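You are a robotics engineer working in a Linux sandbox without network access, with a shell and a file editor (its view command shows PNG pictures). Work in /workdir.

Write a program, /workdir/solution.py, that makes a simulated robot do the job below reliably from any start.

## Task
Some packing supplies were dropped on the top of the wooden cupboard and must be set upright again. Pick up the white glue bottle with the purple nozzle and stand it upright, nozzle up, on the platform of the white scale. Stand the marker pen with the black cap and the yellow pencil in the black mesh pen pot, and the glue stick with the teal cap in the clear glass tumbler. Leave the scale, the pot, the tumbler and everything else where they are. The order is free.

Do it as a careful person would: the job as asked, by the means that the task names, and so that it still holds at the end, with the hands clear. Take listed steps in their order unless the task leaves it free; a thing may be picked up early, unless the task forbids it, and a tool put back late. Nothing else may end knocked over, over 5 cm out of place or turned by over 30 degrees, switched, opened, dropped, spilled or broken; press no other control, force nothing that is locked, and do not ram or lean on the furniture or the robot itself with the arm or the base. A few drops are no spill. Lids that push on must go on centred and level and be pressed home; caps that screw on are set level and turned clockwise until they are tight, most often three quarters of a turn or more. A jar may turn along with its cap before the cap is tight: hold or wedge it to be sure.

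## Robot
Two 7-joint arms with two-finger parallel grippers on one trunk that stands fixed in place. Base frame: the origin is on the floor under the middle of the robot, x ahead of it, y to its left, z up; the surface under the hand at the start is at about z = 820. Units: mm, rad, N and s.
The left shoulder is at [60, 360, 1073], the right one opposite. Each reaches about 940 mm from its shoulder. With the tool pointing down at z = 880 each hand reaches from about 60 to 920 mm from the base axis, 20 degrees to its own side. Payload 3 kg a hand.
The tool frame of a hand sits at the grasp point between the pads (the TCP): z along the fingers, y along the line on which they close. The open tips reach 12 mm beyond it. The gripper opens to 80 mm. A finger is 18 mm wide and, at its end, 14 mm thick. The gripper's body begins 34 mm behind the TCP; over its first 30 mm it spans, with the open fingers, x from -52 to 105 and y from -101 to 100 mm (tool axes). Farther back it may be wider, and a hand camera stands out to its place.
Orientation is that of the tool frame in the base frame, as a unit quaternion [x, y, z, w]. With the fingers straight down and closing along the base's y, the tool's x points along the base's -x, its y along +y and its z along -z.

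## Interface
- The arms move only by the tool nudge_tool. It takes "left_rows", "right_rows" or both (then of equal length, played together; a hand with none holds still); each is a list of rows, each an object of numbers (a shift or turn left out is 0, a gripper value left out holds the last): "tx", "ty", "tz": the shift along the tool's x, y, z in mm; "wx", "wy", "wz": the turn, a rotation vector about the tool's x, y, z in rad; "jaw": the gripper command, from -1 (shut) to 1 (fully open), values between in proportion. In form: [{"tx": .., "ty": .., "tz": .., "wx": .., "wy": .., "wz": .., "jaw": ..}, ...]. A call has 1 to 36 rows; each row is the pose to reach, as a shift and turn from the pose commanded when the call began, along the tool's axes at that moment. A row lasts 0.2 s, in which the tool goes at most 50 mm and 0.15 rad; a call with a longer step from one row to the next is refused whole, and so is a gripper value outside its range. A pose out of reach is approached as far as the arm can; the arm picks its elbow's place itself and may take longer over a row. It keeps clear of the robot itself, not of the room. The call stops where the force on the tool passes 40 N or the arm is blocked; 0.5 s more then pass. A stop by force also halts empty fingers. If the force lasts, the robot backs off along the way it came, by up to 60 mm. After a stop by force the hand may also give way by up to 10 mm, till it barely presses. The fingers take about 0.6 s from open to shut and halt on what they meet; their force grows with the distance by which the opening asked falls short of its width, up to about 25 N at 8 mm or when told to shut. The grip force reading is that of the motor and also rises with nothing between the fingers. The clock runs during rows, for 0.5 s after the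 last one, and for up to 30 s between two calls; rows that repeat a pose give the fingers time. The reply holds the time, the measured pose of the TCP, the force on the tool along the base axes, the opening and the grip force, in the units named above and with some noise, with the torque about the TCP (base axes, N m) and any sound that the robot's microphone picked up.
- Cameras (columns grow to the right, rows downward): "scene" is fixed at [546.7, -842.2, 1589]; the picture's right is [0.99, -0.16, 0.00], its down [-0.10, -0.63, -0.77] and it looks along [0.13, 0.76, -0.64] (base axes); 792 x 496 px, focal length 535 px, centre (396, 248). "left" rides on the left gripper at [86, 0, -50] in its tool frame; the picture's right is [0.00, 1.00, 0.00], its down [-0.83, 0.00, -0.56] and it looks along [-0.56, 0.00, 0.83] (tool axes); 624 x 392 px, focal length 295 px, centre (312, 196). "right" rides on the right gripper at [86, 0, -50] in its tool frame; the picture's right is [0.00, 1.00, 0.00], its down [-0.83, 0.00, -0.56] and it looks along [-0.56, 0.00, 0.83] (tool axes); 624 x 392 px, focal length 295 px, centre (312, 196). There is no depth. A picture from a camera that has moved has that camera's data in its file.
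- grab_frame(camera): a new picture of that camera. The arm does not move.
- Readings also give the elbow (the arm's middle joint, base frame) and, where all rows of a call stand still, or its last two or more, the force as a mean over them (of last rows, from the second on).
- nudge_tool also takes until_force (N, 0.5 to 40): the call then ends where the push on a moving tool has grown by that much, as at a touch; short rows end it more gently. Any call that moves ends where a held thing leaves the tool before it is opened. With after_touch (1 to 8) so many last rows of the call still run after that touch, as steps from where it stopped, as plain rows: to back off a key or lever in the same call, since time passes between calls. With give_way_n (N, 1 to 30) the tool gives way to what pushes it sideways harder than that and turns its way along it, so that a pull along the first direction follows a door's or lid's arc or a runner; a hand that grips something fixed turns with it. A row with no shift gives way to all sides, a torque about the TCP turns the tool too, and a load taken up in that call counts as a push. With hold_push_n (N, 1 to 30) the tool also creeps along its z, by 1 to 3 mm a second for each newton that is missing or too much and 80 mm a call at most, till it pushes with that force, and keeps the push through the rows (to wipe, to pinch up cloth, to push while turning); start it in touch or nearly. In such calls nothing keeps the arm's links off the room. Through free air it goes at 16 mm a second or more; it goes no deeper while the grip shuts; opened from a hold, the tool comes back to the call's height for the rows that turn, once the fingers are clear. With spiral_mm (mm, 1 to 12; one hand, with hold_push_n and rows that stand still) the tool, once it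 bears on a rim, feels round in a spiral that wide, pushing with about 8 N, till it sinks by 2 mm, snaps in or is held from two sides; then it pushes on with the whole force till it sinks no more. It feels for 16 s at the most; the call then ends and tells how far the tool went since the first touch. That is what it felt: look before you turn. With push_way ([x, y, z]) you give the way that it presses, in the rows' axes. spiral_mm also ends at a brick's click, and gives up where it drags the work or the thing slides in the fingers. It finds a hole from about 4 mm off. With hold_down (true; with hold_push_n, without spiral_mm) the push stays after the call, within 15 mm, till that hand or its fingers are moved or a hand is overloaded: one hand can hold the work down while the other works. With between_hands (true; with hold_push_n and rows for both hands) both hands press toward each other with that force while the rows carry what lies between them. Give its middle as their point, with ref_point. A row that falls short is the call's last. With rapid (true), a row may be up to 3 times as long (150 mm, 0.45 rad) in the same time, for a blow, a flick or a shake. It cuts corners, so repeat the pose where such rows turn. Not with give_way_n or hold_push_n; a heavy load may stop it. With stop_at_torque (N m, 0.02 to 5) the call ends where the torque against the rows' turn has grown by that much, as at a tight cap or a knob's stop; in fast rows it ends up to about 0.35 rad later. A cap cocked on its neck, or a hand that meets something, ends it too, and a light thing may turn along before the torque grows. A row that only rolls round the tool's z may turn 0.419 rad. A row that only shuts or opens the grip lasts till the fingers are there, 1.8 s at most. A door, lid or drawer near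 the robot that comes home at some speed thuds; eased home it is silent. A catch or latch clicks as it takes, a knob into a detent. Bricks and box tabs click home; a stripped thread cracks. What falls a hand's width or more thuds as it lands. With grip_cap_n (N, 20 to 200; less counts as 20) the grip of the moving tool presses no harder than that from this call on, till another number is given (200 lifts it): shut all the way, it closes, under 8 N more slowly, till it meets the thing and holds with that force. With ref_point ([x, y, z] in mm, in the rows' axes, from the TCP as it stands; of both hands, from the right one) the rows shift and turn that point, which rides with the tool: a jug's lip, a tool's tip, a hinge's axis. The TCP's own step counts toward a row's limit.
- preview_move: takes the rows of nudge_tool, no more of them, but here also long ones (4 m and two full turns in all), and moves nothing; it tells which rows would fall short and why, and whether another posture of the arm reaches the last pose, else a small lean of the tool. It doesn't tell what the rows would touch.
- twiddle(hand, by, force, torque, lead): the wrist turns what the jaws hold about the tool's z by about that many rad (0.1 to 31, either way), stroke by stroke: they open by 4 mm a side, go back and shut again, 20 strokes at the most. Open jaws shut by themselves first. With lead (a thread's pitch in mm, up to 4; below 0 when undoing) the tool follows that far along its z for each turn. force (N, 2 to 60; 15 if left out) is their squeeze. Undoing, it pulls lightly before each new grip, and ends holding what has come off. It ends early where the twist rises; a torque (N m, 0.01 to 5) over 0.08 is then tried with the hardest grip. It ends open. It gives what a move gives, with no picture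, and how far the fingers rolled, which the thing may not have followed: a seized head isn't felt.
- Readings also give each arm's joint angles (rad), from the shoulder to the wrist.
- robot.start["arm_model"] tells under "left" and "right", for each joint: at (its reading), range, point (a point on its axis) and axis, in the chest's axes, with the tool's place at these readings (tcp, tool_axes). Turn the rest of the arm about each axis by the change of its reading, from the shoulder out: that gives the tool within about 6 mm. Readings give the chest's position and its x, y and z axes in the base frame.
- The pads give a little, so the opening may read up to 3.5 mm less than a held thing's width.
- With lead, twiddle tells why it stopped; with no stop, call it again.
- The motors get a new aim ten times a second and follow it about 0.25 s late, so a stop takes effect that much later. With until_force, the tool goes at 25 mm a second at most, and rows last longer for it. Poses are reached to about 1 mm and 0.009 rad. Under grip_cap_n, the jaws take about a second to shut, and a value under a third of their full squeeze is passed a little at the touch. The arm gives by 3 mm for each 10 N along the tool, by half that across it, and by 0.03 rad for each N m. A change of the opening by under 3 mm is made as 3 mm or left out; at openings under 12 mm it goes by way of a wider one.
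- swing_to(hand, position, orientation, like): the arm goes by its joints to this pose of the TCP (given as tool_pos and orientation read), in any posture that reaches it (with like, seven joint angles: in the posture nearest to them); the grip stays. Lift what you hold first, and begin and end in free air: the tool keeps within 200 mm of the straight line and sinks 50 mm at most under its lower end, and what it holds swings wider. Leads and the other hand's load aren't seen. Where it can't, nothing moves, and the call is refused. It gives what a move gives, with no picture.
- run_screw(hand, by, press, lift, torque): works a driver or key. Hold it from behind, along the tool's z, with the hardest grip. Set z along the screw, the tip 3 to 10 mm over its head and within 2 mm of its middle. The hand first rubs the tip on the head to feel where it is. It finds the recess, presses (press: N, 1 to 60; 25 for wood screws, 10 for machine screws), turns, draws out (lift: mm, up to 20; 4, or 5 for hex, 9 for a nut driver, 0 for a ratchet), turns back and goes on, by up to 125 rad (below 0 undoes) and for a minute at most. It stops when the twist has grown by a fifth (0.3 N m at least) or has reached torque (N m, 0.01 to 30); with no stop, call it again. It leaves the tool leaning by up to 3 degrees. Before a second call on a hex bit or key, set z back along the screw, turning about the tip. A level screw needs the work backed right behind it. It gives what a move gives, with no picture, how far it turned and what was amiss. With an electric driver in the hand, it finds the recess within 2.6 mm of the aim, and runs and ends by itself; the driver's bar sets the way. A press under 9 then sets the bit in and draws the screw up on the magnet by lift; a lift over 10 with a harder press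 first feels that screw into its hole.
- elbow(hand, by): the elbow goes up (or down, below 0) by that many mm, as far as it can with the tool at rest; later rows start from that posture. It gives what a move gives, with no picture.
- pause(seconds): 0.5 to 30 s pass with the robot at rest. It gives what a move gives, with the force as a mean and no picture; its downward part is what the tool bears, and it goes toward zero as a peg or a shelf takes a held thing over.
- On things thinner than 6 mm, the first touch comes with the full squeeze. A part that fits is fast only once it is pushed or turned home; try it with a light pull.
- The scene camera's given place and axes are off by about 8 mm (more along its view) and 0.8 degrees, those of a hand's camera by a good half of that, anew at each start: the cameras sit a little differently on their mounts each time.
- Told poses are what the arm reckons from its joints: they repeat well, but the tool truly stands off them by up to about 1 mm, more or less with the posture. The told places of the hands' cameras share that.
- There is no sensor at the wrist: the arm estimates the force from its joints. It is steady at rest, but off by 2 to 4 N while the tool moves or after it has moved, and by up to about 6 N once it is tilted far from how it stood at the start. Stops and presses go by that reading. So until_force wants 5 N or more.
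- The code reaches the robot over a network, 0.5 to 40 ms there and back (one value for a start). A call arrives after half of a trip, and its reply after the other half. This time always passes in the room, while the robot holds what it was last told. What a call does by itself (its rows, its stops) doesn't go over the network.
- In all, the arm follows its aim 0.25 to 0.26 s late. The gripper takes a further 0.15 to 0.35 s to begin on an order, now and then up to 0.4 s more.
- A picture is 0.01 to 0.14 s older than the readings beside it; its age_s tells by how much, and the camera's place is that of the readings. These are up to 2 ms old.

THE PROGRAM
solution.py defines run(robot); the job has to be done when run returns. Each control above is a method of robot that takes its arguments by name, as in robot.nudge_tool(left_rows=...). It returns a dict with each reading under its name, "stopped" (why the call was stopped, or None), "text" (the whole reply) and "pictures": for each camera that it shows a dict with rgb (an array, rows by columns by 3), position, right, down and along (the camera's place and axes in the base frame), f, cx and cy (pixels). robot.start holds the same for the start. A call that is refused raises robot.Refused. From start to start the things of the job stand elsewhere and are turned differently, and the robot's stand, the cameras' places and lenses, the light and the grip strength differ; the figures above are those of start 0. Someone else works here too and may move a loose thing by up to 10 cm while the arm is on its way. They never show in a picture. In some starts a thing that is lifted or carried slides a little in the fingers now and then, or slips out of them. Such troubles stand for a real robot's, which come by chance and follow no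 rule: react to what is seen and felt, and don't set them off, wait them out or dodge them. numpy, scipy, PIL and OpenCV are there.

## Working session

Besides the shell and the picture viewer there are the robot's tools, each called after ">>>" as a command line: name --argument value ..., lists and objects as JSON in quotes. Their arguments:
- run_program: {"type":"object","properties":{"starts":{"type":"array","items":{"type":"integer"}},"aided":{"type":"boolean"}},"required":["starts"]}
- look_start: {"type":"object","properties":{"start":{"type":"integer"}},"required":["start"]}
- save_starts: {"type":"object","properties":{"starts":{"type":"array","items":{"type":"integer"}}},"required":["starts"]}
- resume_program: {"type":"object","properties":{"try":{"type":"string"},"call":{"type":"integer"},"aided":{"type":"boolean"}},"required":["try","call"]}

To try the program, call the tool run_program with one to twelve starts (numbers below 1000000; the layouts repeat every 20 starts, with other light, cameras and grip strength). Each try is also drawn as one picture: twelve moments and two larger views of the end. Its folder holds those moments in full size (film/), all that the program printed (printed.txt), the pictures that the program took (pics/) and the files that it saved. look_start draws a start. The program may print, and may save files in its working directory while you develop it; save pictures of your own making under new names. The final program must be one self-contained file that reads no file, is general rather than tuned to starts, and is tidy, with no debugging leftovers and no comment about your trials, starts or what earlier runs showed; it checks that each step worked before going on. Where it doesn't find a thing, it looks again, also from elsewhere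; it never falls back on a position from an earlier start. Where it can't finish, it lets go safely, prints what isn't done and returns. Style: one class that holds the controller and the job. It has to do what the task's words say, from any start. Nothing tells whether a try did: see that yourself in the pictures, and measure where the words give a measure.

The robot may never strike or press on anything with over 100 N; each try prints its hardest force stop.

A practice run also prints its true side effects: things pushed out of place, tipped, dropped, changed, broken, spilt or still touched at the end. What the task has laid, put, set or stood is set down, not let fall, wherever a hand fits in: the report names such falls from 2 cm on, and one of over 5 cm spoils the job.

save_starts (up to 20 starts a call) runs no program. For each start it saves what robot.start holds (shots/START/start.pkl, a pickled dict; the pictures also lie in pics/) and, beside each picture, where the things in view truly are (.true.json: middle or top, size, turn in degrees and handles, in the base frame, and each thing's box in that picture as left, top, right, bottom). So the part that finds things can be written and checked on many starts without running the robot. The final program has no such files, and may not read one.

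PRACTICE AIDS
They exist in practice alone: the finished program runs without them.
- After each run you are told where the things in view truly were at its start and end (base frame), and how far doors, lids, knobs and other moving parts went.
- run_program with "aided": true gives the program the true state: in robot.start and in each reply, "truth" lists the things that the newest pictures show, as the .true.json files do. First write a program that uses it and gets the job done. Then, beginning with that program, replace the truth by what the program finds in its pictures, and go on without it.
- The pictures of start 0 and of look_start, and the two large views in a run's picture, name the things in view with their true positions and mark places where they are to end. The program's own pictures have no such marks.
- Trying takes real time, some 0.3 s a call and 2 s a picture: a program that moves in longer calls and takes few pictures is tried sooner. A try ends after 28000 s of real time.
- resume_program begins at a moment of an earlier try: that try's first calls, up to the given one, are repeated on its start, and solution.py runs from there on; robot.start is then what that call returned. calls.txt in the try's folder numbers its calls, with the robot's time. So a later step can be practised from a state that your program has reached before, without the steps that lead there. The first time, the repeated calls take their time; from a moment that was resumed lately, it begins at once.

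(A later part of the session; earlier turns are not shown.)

```bash
cd /workdir; ls; ls dev; ls dev/bak | tail -20; wc -l solution.py dev/sol.py dev/p*.py; cmp solution.py dev/bak/sol_028.py && echo same; nproc
```

```text
dev
pics
runs
shots
solution.py
start0
view
__pycache__
an.py
bak
cache_0.pkl
cache_1.pkl
cache_10.pkl
cache_11.pkl
cache_12.pkl
cache_13.pkl
cache_14.pkl
cache_15.pkl
cache_16.pkl
cache_17.pkl
cache_18.pkl
cache_19.pkl
cache_2.pkl
cache_3.pkl
cache_4.pkl
cache_5.pkl
cache_6.pkl
cache_7.pkl
cache_8.pkl
cache_9.pkl
cal.py
col.py
common.py
cover.py
data.py
debug.py
e1.py
e3.py
ed.py
ends.py
fake.py
grips.pkl
lg.py
lib.py
m2.py
mc_bottle.npy
mc_marker.npy
mc_pencil.npy
mc_stick.npy
mc_stickU.npy
meas.py
mk.sh
none_R19.pkl
none_R3.pkl
o1.txt
o2.txt
oldsol.py
p1_vision.py
p1b_scene.py
p2_plan.py
p3_job.py
paper.py
paths.py
route_R1.pkl
route_R10.pkl
rv.py
sh.py
slip1.txt
slips.py
sol.py
stub.py
stub_home.py
t1.py
t10.py
t11.py
t12.py
t13.py
t14.py
t15.py
t16.py
t17.py
t18.py
t19.py
t19b.py
t2.py
t20.py
t21.py
t22.py
t23.py
t24.py
t25.py
t26.py
t266.py
t27.py
t28.py
t282.py
t282b.py
t283.py
t29.py
t3.py
t30.py
t31.py
t32.py
t33.py
t34.py
t35.py
t36.py
t37.py
t4.py
t5.py
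t6.py
t7.py
t8.py
t9.py
vis.py
w266.pkl
w266b.pkl
w282.pkl
world_0.pkl
world_1.pkl
world_10.pkl
world_11.pkl
world_12.pkl
world_13.pkl
world_14.pkl
world_15.pkl
world_16.pkl
world_17.pkl
world_18.pkl
world_19.pkl
world_2.pkl
world_3.pkl
world_4.pkl
world_5.pkl
world_6.pkl
world_7.pkl
world_8.pkl
world_9.pkl
p1_vision_028.py
p1b_scene.py
p1b_scene_028.py
p2_023.py
p2_plan.py
p2_plan_020.py
p2_plan_028.py
p3_023.py
p3_job.py
p3_job_020.py
p3_job_028.py
sol.py
sol_015.py
sol_016.py
sol_018.py
sol_019.py
sol_020.py
sol_023.py
sol_026.py
sol_028.py
  1910 solution.py
  1976 dev/sol.py
   647 dev/p1_vision.py
   219 dev/p1b_scene.py
   573 dev/p2_plan.py
   537 dev/p3_job.py
     8 dev/paper.py
     9 dev/paths.py
  5879 total
same
2
```

```bash
cd /workdir/dev; cat p2_plan.py
```

```text
# ---------------------------------------------------------------- the robot's body

# Balls (x, y, z, radius) in the tool frame; a finger's y counts outward from the face of its pad.
FINGER = np.array([(x, y, 10.5, 1) for x in (-8, 8) for y in (1, 13)]
                  + [(-2, 7, 4.5, 7), (2, 7, 4.5, 7), (-5, 11, -4, 4), (5, 11, -4, 4),
                     (0, 10, -8, 9.5), (0, 13, -18, 11.5), (0, 15, -29, 12)], float)
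PALM = np.array([(0, y, -56, 25) for y in np.linspace(-78, 78, 7)] + [(0, y, -82, 29) for y in (-75, -38, 38, 75)]
                + [(x, y, -47, 14) for x in (-7, 7) for y in (-88, 88)]
                + [(-40, y, z, 17) for y in (-6, 6) for z in (-52, -70)]
                + [(91, 0, -65, 24), (62, 0, -78, 13), (40, 0, -86, 13), (0, -95, -105, 22),
                   (-42, 42, -130, 36), (0, 0, -120, 48), (0, 0, -165, 58), (0, 0, -220, 75)], float)
# Balls along the arm: between which two joints, how far along, radius.
LINKS = np.array([(1, 2, 0.6, 90), (2, 3, 0.5, 100), (3, 4, 0.25, 90), (3, 4, 0.5, 85), (3, 4, 0.75, 90),
                  (4, 5, 0, 95)])
FINGERS = np.arange(2 * len(FINGER) + len(PALM)) < 2 * len(FINGER)
WRIST, ARM_GAP = 207.0, 15.0
RESTING_JOINTS = np.array([0.0, -0.3, 0.0, 1.6, 0.0, 1.6, -0.8])
JOINT_CARE = np.array([1.0, 1.0, 1.5, 0.3, 0.7, 0.5, 0.1])
SEEDS = RESTING_JOINTS + np.array([(0, 0, 0, 0, q5, 0, q7) for q5 in (-1, 1) for q7 in (-1.5, 1.5)])
SPOKES = unit(np.delete(np.stack(combinations(*[(-1, 0, 1)] * 3), -1), 13, 0))


def hand_balls(width):
    """The balls of both fingers at this opening, then those of the rest of the hand."""
    finger = FINGER + np.multiply.outer(np.asarray(width)[..., None] / 2, (0, 1, 0, 0))
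    return np.concatenate([finger, finger * (1, -1, 1, 1), np.broadcast_to(PALM, finger.shape[:-2] + PALM.shape)], -2)


def placed(pose, balls):
    """Balls given in a pose's frame, in the frame that holds the pose."""
    middles = moved(pose, balls[..., :3])
    return np.concatenate([middles, np.broadcast_to(balls[..., 3:], middles.shape[:-1] + (1,))], -1)


def link_balls(joints):
    """The balls along an arm whose joints are at these places."""
    a, b = (joints[..., LINKS[:, k].astype(int), :] for k in (0, 1))
    middles = a + (b - a) * LINKS[:, 2:3]
    return np.concatenate([middles, np.broadcast_to(LINKS[:, 3:], middles.shape[:-1] + (1,))], -1)


def skin(balls):
    """Points on these balls."""
    return (balls[:, None, :3] + balls[:, None, 3:] * SPOKES).reshape(-1, 3)


def make_arm(model, chest, camera):
    """An arm's kinematics in the base frame; camera is the pose of its camera in the tool frame."""
    axes, tool = unit(model["axis"]), np.array(model["tool_axes"], float)
    cross = np.array([np.cross(np.eye(3), axis) for axis in axes])
    low, high = np.array(model["range"], float).T
    return Record(at=np.array(model["at"], float), low=low, high=high, points=np.array(model["point"]) + chest,
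                  axes=axes, cross=cross, camera=camera, tool=frame(np.array(model["tcp"]) + chest, tool[2], tool[0]))


def forward(arm, postures):
    """The tool's poses, the joints' places and the joints' axes for rows of joint angles."""
    angles = postures - arm.at
    turns = np.eye(3) + np.sin(angles)[..., None, None] * arm.cross
    turns += (1 - np.cos(angles))[..., None, None] * (arm.cross @ arm.cross)
    pose, points, axes = np.tile(np.eye(4), (len(postures), 1, 1)), [], []
    spin, shift = np.tile(np.eye(3), (len(postures), 1, 1)), 0
    for j in range(7):
        points.append(spin @ arm.points[j] + shift)
        axes.append(spin @ arm.axes[j])
        spin = spin @ turns[:, j]
        shift = points[j] - spin @ arm.points[j]
    pose[:, :3, :3], pose[:, :3, 3] = spin, shift
    return pose @ arm.tool, np.stack(points, 1), np.stack(axes, 1)


def jacobian(tools, points, axes):
    return np.swapaxes(np.concatenate([np.cross(axes, tools[:, None, :3, 3] - points) / 300, axes], -1), 1, 2)


def solve(arm, goals, postures, steps=30, relax=True):
    """Postures near the given ones that put the tool at the goals, and which of them do.

    With relax the spare freedom takes the joints away from their stops; else they move as little as they can."""
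    for step in range(steps + 1):
        tools, points, axes = forward(arm, postures)
        spin = Rotation.from_matrix(goals[:, :3, :3] @ np.swapaxes(tools[:, :3, :3], 1, 2)).as_rotvec()
        miss = np.hstack([(goals - tools)[:, :3, 3] / 300, spin])
        if step == steps:
            return postures, length(miss) < 0.004
        slope, drift = jacobian(tools, points, axes), np.zeros_like(postures)
        if relax and step < steps - 4:
            drift = 0.1 * JOINT_CARE * (RESTING_JOINTS - postures) + 0.5 * (
                np.maximum(arm.low + 0.7 - postures, 0) - np.maximum(postures - arm.high + 0.7, 0))
        miss = miss * np.minimum(1, 0.6 / (length(miss) + 1e-9))[:, None] - (slope @ drift[..., None])[..., 0]
        pull = np.linalg.solve(slope @ np.swapaxes(slope, 1, 2) + 0.002 * np.eye(6), miss[..., None])
        postures = np.clip(postures + drift + (pull * slope).sum(1), arm.low + 0.05, arm.high - 0.05)


def strain(arm, postures):
    """The cost of postures; it grows near the joints' stops and where the arm loses a direction of motion."""
    slope = jacobian(*forward(arm, postures))
    mobility = np.sqrt(np.abs(np.linalg.eigvalsh(slope @ np.swapaxes(slope, 1, 2))[:, 0]))
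    margin = np.minimum(postures - arm.low, arm.high - postures)
    cost = (np.maximum(0.55 - margin, 0) ** 2).sum(1) * 30 + np.maximum(0.25 - mobility, 0) ** 2 * 150
    cost += 0.2 * (JOINT_CARE * (postures - RESTING_JOINTS) ** 2).sum(1)
    return np.where((margin.min(1) > 0.17) & (mobility > 0.06) & (postures[:, 3] > 0.6), cost, np.inf)


def reach_cost(arm, tools):
    """A quick guess at how hard these poses are to reach."""
    far = length(tools[..., :3, 3] - WRIST * tools[..., :3, 2] - arm.points[0])
    return np.where((far < 795) & (tools[..., 2, 2] < 0.12), np.maximum(far - 690, 0) ** 2 / 2500, np.inf)


def best_postures(world, hand, tools):
    """For each pose of the tool the best posture found and its cost."""
    arm, now = world.arms[hand], world.postures[hand]
    seeds = np.vstack([SEEDS, now])
    postures, fits = solve(arm, np.repeat(tools, len(seeds), 0), np.tile(seeds, (len(tools), 1)))
    cost = np.full(len(postures), np.inf)
    gap = clearance(world, link_balls(forward(arm, postures[fits])[1]))
    cost[fits] = strain(arm, postures[fits]) + tightness(gap) + 0.25 * length(postures[fits] - now)
    best = cost.reshape(-1, len(seeds)).argmin(1) + len(seeds) * np.arange(len(tools))
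    return postures[best], cost[best]


# ---------------------------------------------------------------- keeping clear

def clearance(world, balls, touching=False):
    """How far each set of balls stays from everything. Those marked as touching may touch the top or the scale."""
    points, radius = balls[..., :3], balls[..., 3]
    x, y, height = points[..., 0], points[..., 1], points[..., 2] - world.z
    cells = [(x - ROOM_X[0]) / CELL, (y - ROOM_Y[0]) / CELL, height / CELL - 0.5]
    gap = ndimage.map_coordinates(world.clutter, cells, order=1, mode="nearest")
    gap = np.hypot(gap, np.maximum(ROOM_X[0] - x, 0) + np.maximum(height - ROOM_HEIGHT, 0)) - world.caution
    gap = np.minimum(gap, np.minimum(world.x[1] + 4 - x, np.minimum(y - world.y[0], world.y[1] - y) + 200))
    support = np.maximum(height, world.x[0] - 40 - x)
    for name, pose in world.poses.items():
        if name in SHAPES:
            gap = np.minimum(gap, thing_gap(SHAPES[name], pose, points))
        elif name in CUPS:
            ring = np.hypot(x - pose[0, 3], y - pose[1, 3]) - CUPS[name].radius
            gap = np.minimum(gap, np.hypot(ring, np.maximum(height - CUPS[name].height, 0)) - 2)
        else:
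            beside = np.abs((points - pose[:3, 3]) @ pose[:3, :2]) - SCALE.half
            over, rise = beside.max(-1) < 0, height - SCALE.height
            support = np.where(over, rise, support)
            gap = np.minimum(gap, np.where(over, np.inf, np.hypot(length(np.maximum(beside, 0)), np.maximum(rise, 0))))
    if world.other is not None and gap.size:
        apart = cdist(points.reshape(-1, 3), world.other[:, :3]) - world.other[:, 3]
        gap = np.minimum(gap, apart.min(1).reshape(gap.shape) - ARM_GAP)
    support = np.where(touching & (support - radius > -0.8), np.inf, support)
    return (np.minimum(gap, support) - radius).min(-1)


def clearance_at(world, poses, balls, touching=False):
    """The clearance of balls at each of many poses, worked out in parts to spare memory."""
    parts = np.array_split(poses, 1 + len(poses) // 250)
    return np.concatenate([clearance(world, placed(part, balls), touching) for part in parts])


def tightness(gap):
    """The cost of passing things by that gap."""
    return np.where(gap > 1, 8 * np.exp(-np.abs(gap) / 5) + 2 * np.exp(-np.abs(gap) / 25), np.inf)


def without(world, name):
    return altered(world, poses={other: pose for other, pose in world.poses.items() if other != name})


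def front_limit(world, carrying, ends):
    """The least x for the tool between these two poses: what is carried stays over the top."""
    return min(world.x[0] + 80 if carrying else 340, ends[:, 0, 3].min())


def swing_is_safe(world, arm, start, end, load, carrying):
    """Whether an arm keeps clear and near the straight line while it swings from one posture to another."""
    postures = np.linspace(start, end, 6 + int(25 * np.abs(end - start).max()))
    tools, joints, _ = forward(arm, postures)
    balls, path = np.concatenate([placed(tools, load), link_balls(joints)], 1), tools[:, :3, 3]
    gap, gone = clearance(world, balls), np.r_[0, length(np.diff(balls[:, :len(load), :3], axis=0)).mean(1).cumsum()]
    need = np.minimum(np.minimum(gap[0] + 0.1 * gone, gap[-1] + 0.1 * (gone[-1] - gone)) - 3, 35)
    front = front_limit(world, carrying, tools[[0, -1]]) - 15
    return ((gap > need).all() and length(path - np.linspace(path[0], path[-1], len(path))).max() < 140
            and path[:, 2].min() > path[[0, -1], 2].min() - 30 and path[:, 0].min() > front)


def exposure(world, starts, ends):
    """The cost of carrying a thing straight between places. It grows where a fallen thing could not be got back."""
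    way = np.linspace(starts, ends, 9)
    reach = np.min([length((way - arm.points[0])[..., :2]) for arm in world.arms.values()], 0)
    hazard = ramp(reach, *FAR_OUT) + ramp(way[..., 0] - world.x[0], 130, 70) + ramp(way[..., 2] - world.z, 200, 400)
    return hazard.mean(0) * length(ends - starts) / 40


def route(world, hand, goal, load, carrying, spread, stride):
    """Postures, a stride apart at most, by which an arm can swing to the goal posture, or None."""
    arm, start, random = world.arms[hand], world.postures[hand], np.random.default_rng(0)
    termini = forward(arm, np.array([start, goal]))[0]
    exposed = carrying and exposure(world, *termini[:, :3, 3]) > 3
    if not exposed and length(goal - start) < stride and swing_is_safe(world, arm, start, goal, load, carrying):
        return [goal]
    nodes = start + (goal - start) * np.clip(random.uniform(-0.2, 1.2, (1500, 1)), 0, 1)
    nodes += random.normal(size=nodes.shape) * random.uniform(0.05, spread, (len(nodes), 1))
    ends = np.tile([start, goal], (100, 1))
    retreats = shifted(forward(arm, ends)[0], spread * random.normal((-150, 0, 100), 200, (len(ends), 3)))
    nodes[:3 * len(ends):3] = solve(arm, retreats, ends, 4, relax=False)[0]
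    if carrying:
        between = np.repeat(np.linspace(start, goal, 10), 6, 0)
        lane = forward(arm, between)[0]
        lane[:, 0, 3] = world.x[0] + random.uniform(110, 240, len(lane))
        lane[:, 2, 3] = np.linspace(*termini[:, 2, 3], len(lane)) + random.uniform(-10, 70, len(lane))
        nodes[1:3 * len(lane):3] = solve(arm, lane, between, 6, relax=False)[0]
    tools, joints, _ = forward(arm, nodes)
    good = np.minimum(clearance_at(world, tools, load), clearance(world, link_balls(joints))) > 40
    good &= (np.minimum(nodes - arm.low, arm.high - nodes).min(1) > 0.2) & (nodes[:, 3] > 0.6)
    good &= tools[:, 0, 3] > front_limit(world, carrying, termini)
    good &= tools[:, 2, 3] < world.z + (330 if carrying else 550)
    nodes = np.vstack([start, goal, nodes[good][:120]])
    apart, passed = cdist(nodes, nodes), {}
    effort = np.where(apart < stride, apart ** 1.2 + 0.5, np.inf)
    if carrying:
        places = forward(arm, nodes)[0][:, :3, 3]
        effort += exposure(world, places[:, None], places[None])
    for _ in range(700):
        before, path = dijkstra(effort, indices=0, return_predecessors=True)[1], [1]
        if before[1] < 0:
            return None
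        while path[0] != 0:
            path.insert(0, before[path[0]])
        for a, b in zip(path, path[1:]):
            if (a, b) not in passed:
                passed[a, b] = swing_is_safe(world, arm, nodes[a], nodes[b], load, carrying)
            if not passed[a, b]:
                effort[a, b] = np.inf
                break
        else:
            return list(nodes[path[1:]])
    return None


def hidden_share(world, places, targets):
    """For each place of a camera: the share of the targets that it can't see."""
    sights = targets + np.linspace(0.06, 0.9, 20)[:, None, None, None] * (places[:, None] - targets)
    sights = np.concatenate([sights, np.zeros(sights.shape[:-1] + (1,))], -1)
    return (clearance(world, np.moveaxis(sights, 0, 2)) < 0).mean(1)


def vantages(world, hand, places, costs, target, load):
    """Postures, best first, in which a hand's camera looks at the target from one of these places."""
    arm = world.arms[hand]
    cameras = frame(places[:, None], (target - places)[:, None], heading(np.arange(5, 360, 30)))
    cameras[..., :3, :3] = cameras[..., :3, :3] @ turn([-0.15, 0, 0])
    tools = (cameras @ np.linalg.inv(arm.camera)).reshape(-1, 4, 4)
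    cost = np.repeat(costs, cameras.shape[1]) + reach_cost(arm, tools) + np.where(tools[:, 0, 3] > 400, 0, np.inf)
    live = np.isfinite(cost)
    cost[live] += tightness(clearance_at(world, tools[live], load) - 38)
    order = [k for k in np.argsort(cost)[:120] if np.isfinite(cost[k])]
    if not order:
        return []
    postures, effort = best_postures(world, hand, tools[order])
    effort += cost[order] + 0.5 * length(postures - world.postures[hand])
    return [postures[k] for k in np.argsort(effort)[:4] if np.isfinite(effort[k])]


# ---------------------------------------------------------------- grasps and moves

def gaps_to_hand(shape, pose, widths):
    """For each opening: how far a hand, at this pose in a thing's frame, stays from the thing."""
    balls = placed(pose, hand_balls(widths))
    return (thing_gap(shape, np.eye(4), balls[..., :3]) - balls[..., 3]).min(-1)


def make_grasps(shape, holds, slants):
    """Ways to hold a thing: the tool's pose in the thing's frame, the width held and a cost."""
< truncated lines 274-324 >
...   return sides[np.argmax(np.minimum(gap, 7) - 0.2 * length(sides))] + 15 * UP


def along_way(poses, ways):
    """Poses all along ways that each consist of two shifts from a pose."""
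    steps = np.concatenate([np.linspace(0, ways[:, 0], 3)[:-1], np.linspace(ways[:, 0], ways[:, 1], 6)])
    return shifted(poses, steps)


def rate_strokes(world, hand, name, options, rise):
    """Completes options for taking (rise None) or setting down a thing, and adds to their cost.

    Each gets the jaws' opening, the ways of the empty and of the loaded hand, and the posture in which to enter."""
    arm, each, taking = world.arms[hand], np.arange(len(options)), rise is None
    tools, things = (np.array([getattr(option, key) for option in options]) for key in ("tool", "thing"))
    widths, back = np.array([option.grasp.width for option in options]), -tools[:, :3, 2]

    def rate(way, balls):
        gaps = clearance(world, placed(along_way(tools, way), balls), FINGERS)
        return tightness(gaps.min(0)) + 0.5 * tightness(gaps[-1] - 12)

    empty = np.stack([45 * back, HOVER * back if taking else 70 * back + 55 * UP], 1)
    plays = np.array([13, 7] if taking else [13, 7, 4.5])[:, None]
    openings = np.minimum(widths + 2 * plays, 80)
    opened = np.array([rate(empty, hand_balls(opening)) for opening in openings]) + 6 / plays
    first = np.broadcast_to(way_free(world, name, things[0]) if taking else 15 * UP, back.shape)
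    ends = [LIFT * UP, LIFT * unit(UP + 3 * back)] if taking else [(rise - 15) * UP]
    ways = np.array([np.stack([first, first + end], 1) for end in ends])
    loaded = np.array([rate(way, hand_balls(widths)) for way in ways])
    if taking:
        gaps = [clearance(world, placed(along_way(things, way)[2:], thing_balls(SHAPES[name]))).min(0) for way in ways]
        loaded[1] += 1 + 0.5 * np.maximum(np.minimum(gaps[0], 10) - gaps[1], 0) ** 2
    opening, full = openings[opened.argmin(0), each], ways[loaded.argmin(0), each]
    postures, cost = best_postures(world, hand, tools)
    inward = np.linspace(0.2, 0.8, 4)[:, None, None] * tools[:, :3, 3] * (0, -1, 0) + full[:, 1]
    walled = clearance(world, placed(shifted(tools, inward), PALM[-3:])).min(0) < -15
    cost += opened.min(0) + 0.5 * loaded.min(0) + 8 * walled
    for way in (full, empty) if taking else (empty, full):
        entry = postures
        for poses in along_way(tools, way)[2:]:
            entry, fits = solve(arm, poses, entry, 3, relax=False)
            cost += np.where(fits & (clearance(world, link_balls(forward(arm, entry)[1])) > 0), 0, np.inf)
        cost += 0.3 * strain(arm, entry)
    for k, option in enumerate(options):
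        option.cost += cost[k]
        option.opening, option.empty, option.loaded, option.entry = opening[k], empty[k], full[k], entry[k]


def lever(things, tools):
    """How far the heavy bottle's weight acts from the line on which the fingers close."""
    arm = things[..., :3, 3] + BOTTLE_BALANCE * things[..., :3, 2] - tools[..., :3, 3]
    return (np.cross(arm, UP) * tools[..., :3, 1]).sum(-1)


def lifted(name, option):
    """The grasp that a way of taking leads to.

    A skewed one comes square; and held far from its balance, the bottle swings down between the pads."""
    pull = lever(option.thing, option.tool)
    if name != "glue bottle" or abs(pull) < LONGEST_LEVER:
        return getattr(option.grasp, "square", option.grasp)
    swings = frame(np.zeros(3), heading(0, -np.sign(pull) * np.arange(0, 90, 3)), (1, 0, 0))
    things = option.tool @ swings @ np.linalg.inv(option.grasp.pose)
    thing = things[np.argmax(np.abs(lever(things, option.tool)) < 0.8 * LONGEST_LEVER)]
    return altered(option.grasp, pose=np.linalg.inv(thing) @ option.tool)


def handicap(world, name, things, tools, taking):
    """The cost of a slanting tool, of a pose like one that has failed, and of the bottle's twist on the pads."""
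    cost = (tilt_of(-tools[..., :3, 2]) / 70) ** 4
    for failed in world.failed:
        cost += 4 * (length(moved(tools - failed, 100 * np.eye(3))).max(-1) < 35)
    if name == "glue bottle":
        share = np.abs(lever(things, tools)) / LONGEST_LEVER
        cost += np.where(share < 1, 4.5 * share ** 4, 25 if taking else np.inf)
    return cost


def options_for(world, hand, name, groups, grasps, rise=None, bias=0.0, tries=3, most=350):
    """For each group of poses of a thing and each grasp: the best way to take it (rise None) or set it down there."""
    world, found = without(world, name), {}
    if not len(groups) or not grasps:
        return found
    tools = groups[:, None] @ np.array([grasp.pose for grasp in grasps])[:, None]
    least = np.array([grasp.width + (12 if rise is None else 9) for grasp in grasps])[:, None]
    least = np.broadcast_to(least, tools.shape[:3])
    plain = handicap(world, name, groups[:, None], tools, rise is None) + bias
    plain += 0.5 * np.array([grasp.cost for grasp in grasps])[:, None]
    x, y, z, height = np.moveaxis(tools[..., 2, :], -1, 0)
    tips = height + 11.5 * z - 9 * np.abs(x) - (least / 2 + 13) * np.abs(y)
    short = np.maximum(world.z - tips, 0)
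    if rise:
        tools, plain = shifted(tools, short[..., None] * UP), plain + short
    rough = np.where(short > (10 if rise else 1), np.inf, plain + reach_cost(world.arms[hand], tools))
    for g, live in enumerate(np.isfinite(rough).swapaxes(0, 1)):
        poses, balls = tools[:, g][live], hand_balls(least[0, g, 0])
        for way in (0 * UP, 70 * (UP if rise else -poses[:, :3, 2])):
            rough[:, g][live] += tightness(clearance_at(world, shifted(poses, way), balls, FINGERS))
    ranked = np.argsort(rough, -1)[..., :tries]
    rough = (np.take_along_axis(rough, ranked, -1) + 1.5 * np.arange(ranked.shape[-1])).reshape(len(groups), -1)
    rough += 2 * rough.argsort().argsort()
    picks = [np.unravel_index(k, ranked.shape) for k in rough.argsort(None)[:most] if np.isfinite(rough.flat[k])]
    options = [Record(hand=hand, key=(s, g), grasp=grasps[g], thing=groups[s, k], tool=tools[s, g, k],
                      cost=plain[s, g, k]) for s, g, k in ((s, g, ranked[s, g, rank]) for s, g, rank in picks)]
    if options:
        rate_strokes(world, hand, name, options, rise)
    for option in sorted(options, key=lambda option: -option.cost):
        if np.isfinite(option.cost):
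            found[option.key] = option
    return found


def corrected(world, name, option):
    """A way of taking a thing, made to suit where the thing has now been found; None if little of it would be left."""
    poses = rolled(SHAPES[name], world.poses[name])
    bias = 20 * length(poses[:, :3, 0] - option.thing[:3, 0])
    fresh = altered(option, thing=poses[bias.argmin()], tool=poses[bias.argmin()] @ option.grasp.pose)
    if length(moved(fresh.tool - option.tool, hand_balls(option.opening)[FINGERS, :3])).max() > 3:
        fresh = options_for(world, option.hand, name, poses[None], [option.grasp], None, bias).get((0, 0))
    return fresh if fresh and length(moved(fresh.tool - option.tool, PALM[:, :3])).max() < 30 else None


def way_up(world, name, option, load):
    """The shifts by which a thing just taken is lifted. One that could roll off the top is first drawn well over it."""
    arm, first, short = world.arms[option.hand], option.loaded[0], world.x[0] + EDGE_BERTH - option.thing[0, 3]
    far, way = combinations((40, 70, 100, 130), range(-60, 61, 20))
    drifts = first + far[:, None] * heading(way) + 12 * UP
    tops = drifts + (LIFT - 12) * UP
    poses = shifted(option.tool, np.concatenate([np.linspace(first, drifts, 10), np.linspace(drifts, tops, 7)[1:]]))
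    gap, postures = clearance(world, placed(poses, load)), np.tile(world.postures[option.hand], (len(far), 1))
    good = (gap > np.minimum(gap[0] - 1, 10)).all(0) & (gap[-1] > 25) & SHAPES[name].round
    for tools in poses:
        postures, fits = solve(arm, tools, postures, 3, relax=False)
        good &= fits & (strain(arm, postures) < 20) & (clearance(world, link_balls(forward(arm, postures)[1])) > 10)
    gain = good * (np.minimum(drifts[:, 0], short) - 0.3 * far - 0.1 * np.abs(drifts[:, 1]) - 15)
    return np.array([first, drifts[gain.argmax()], tops[gain.argmax()]]) if gain.max() > 0 else option.loaded


def goal_poses(world, name):
    """Poses in which a thing may be let go at its home, their costs, and from how high it has to come down."""
    shape, home = SHAPES[name], world.poses[HOMES[name]]
    if HOMES[name] not in CUPS:
        return on_pan(world, home, np.arange(0, 360, 10)), 0.0, SETTING
    cup, pen = CUPS[HOMES[name]], HOMES[name] == "pen pot"
    offsets = np.vstack([np.zeros(3)] + [far * heading(np.arange(0, 360, 60)) for far in ((10, 21) if pen else (10,))])
    which, spin, lean = combinations(range(len(offsets)), np.arange(0, 360, 15), (8, 17) if pen else (0,))
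    axes = heading(spin - 90, lean)
    middles = home[:3, 3] + offsets[which] + axes * (shape.half - 0.5 * cup.height)
    poses, rise = resting(shape, frame(middles, axes, heading(spin)), world.z + cup.floor), cup.height + 30
    way = shifted(poses[:, None], np.linspace(0, rise, 12)[:, None] * UP)
    gap = clearance(without(world, name), placed(way, thing_balls(shape)), True).min(1)
    return poses[gap > 3], 2 * tightness(gap[gap > 3] - 2), rise


def spare_poses(world, name, shunned=()):
    """Groups of poses on the free part of the top, away from shunned places, where a thing can wait; their costs."""
    shape, others, front = SHAPES[name], without(world, name), world.x[0]
    spots = level_grid(world.z, 20, (front + 70, front + 300), (-460, 461)).reshape(-1, 3)
    headroom = clearance(others, np.c_[spots + 60 * UP, np.zeros(len(spots))][:, None], True)
    merit = np.minimum(headroom, 110) - 0.08 * np.abs(spots[:, 1]) - 0.1 * np.abs(spots[:, 0] - front - 160)
    for place in shunned:
        merit[length(spots - place) < 180] = -np.inf
    aims = [(heading(a), heading(a + 90)) for a in range(0, 360, 30)]
    if HOMES[name] != "pen pot":
        aims += [(UP, heading(a)) for a in range(0, 1 if shape.round else 180, 45)]
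    chosen, costs = [], []
    for axis, across in aims:
        poses = resting(shape, frame(spots, axis, across), world.z)
        balls = placed(poses, thing_balls(shape))
        room = np.minimum(clearance(without(others, "scale"), balls, True), balls[..., 0].min(1) - front - 35)
        room[clearance(others, balls + (0, 0, 12, 12), True) < 0] = 0
        cells = [(balls[..., 0] - ROOM_X[0]) / CELL, (balls[..., 1] - ROOM_Y[0]) / CELL]
        on_paper = ramp(ndimage.map_coordinates(world.paper, cells, order=1).mean(1), 0.1, 0.35)
        on_paper *= 2 if shape.round else 10
        cost = on_paper + 4 * ramp(spots[:, 0] - front, 130, 60) + 5 * (name == "glue stick" and axis[2] < 0.5)
        left = np.where(room > 15, merit + np.minimum(room, 50) - 5 * on_paper, -np.inf)
        for _ in range(14 if shape.round else 7):
            best = left.argmax()
            if np.isfinite(left[best]):
                chosen.append(rolled(shape, poses[best]))
                costs.append(cost[best])
                left[length(spots - spots[best]) < 75] = -np.inf
    return np.array(chosen), np.reshape(costs, (-1, 1, 1))


def cheapest(name, options, count=40):
    """The best of these options, the grasps that they lead to and their costs."""
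    best = sorted(options.values(), key=lambda option: option.cost)[:count]
    return best, [lifted(name, option) for option in best], np.array([option.cost for option in best])[:, None]


def takings(world, hand, name):
    """The ways in which a hand can take a thing from where it is."""
    shape, pose = SHAPES[name], world.poses[name]
    grasps = GRASPS[name] + (SKEWED[name] if shape.round and abs(pose[2, 2]) < 0.3 else [])
    options = options_for(world, hand, name, rolled(shape, pose)[None], grasps, tries=6)
    for option in options.values():
        if hasattr(option.grasp, "square"):
            turned = placed(option.tool @ np.linalg.inv(option.grasp.square.pose), thing_balls(shape))
            option.cost += (min(clearance(without(world, name), turned[None], True)[0], 0) / 5) ** 2
    return options


def moves_aside(world, name, takes, spare, bias):
    """The moves that bring a thing, taken in one of these ways, to one of these spare poses."""
    plans = []
    for hand in HANDS:
        taken, grasps, costs = cheapest(name, takes[hand])
        puts = options_for(world, hand, name, spare, grasps, SETTING, costs + bias, 2)
        plans += [Record(name=name, cost=put.cost, take=taken[g], home=False, put=put) for (_, g), put in puts.items()]
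    return plans


def plan_move(world, name):
    """The next move for a thing, or None: how to take it, whether it then goes home, and how to set it down."""
    poses, bias, rise = goal_poses(world, name)
    takes, ends, plans = {hand: takings(world, hand, name) for hand in HANDS}, {}, []
    for hand in HANDS:
        ends[hand] = options_for(world, hand, name, poses[None], GRASPS[name], rise, bias, tries=8)
        taken, grasps, costs = cheapest(name, takes[hand])
        puts = options_for(world, hand, name, poses[None], grasps, rise, costs + bias, tries=8)
        plans += [Record(name=name, cost=put.cost, take=taken[g], home=True, put=put) for (_, g), put in puts.items()]
    easiest = sum(min((o.cost for hand in HANDS for o in side[hand].values()), default=0) for side in (takes, ends))
    if min((plan.cost for plan in plans), default=np.inf) > easiest + DETOUR:
        spare, waiting = spare_poses(world, name)
        onward = np.full(len(spare), np.inf)
        for hand in HANDS:
            _, grasps, costs = cheapest(name, ends[hand])
            for (s, _), take in options_for(world, hand, name, spare, grasps, None, costs, 2).items():
                onward[s] = min(onward[s], take.cost)
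        plans += moves_aside(world, name, takes, spare, waiting + onward[:, None, None] + DETOUR / 2)
    return min(plans, key=lambda plan: plan.cost, default=None)


def plan_clearing(world, name):
    """A move that sets aside another thing of the job which is in the way of this one, or None."""
    ends = np.array([world.poses[end][:3, 3] for end in (name, HOMES[name])])
    apart = {other: length(world.poses[other][:3, 3] - ends).min() for other in SHAPES if other in world.poses}
    cleared = world
    for other in sorted((other for other in apart if other != name and apart[other] < 250), key=apart.get):
        cleared = without(cleared, other)
        if plan_move(cleared, name):
            takes = {hand: takings(world, hand, other) for hand in HANDS}
            plans = moves_aside(world, other, takes, *spare_poses(world, other, ends))
            return min(plans, key=lambda plan: plan.cost, default=None)
    return None


GRASPS = {name: make_grasps(shape, HOLDS[name], SLANTS) for name, shape in SHAPES.items()}
SKEWED = {name: skewed_grasps(name) for name, shape in SHAPES.items() if shape.round}
```

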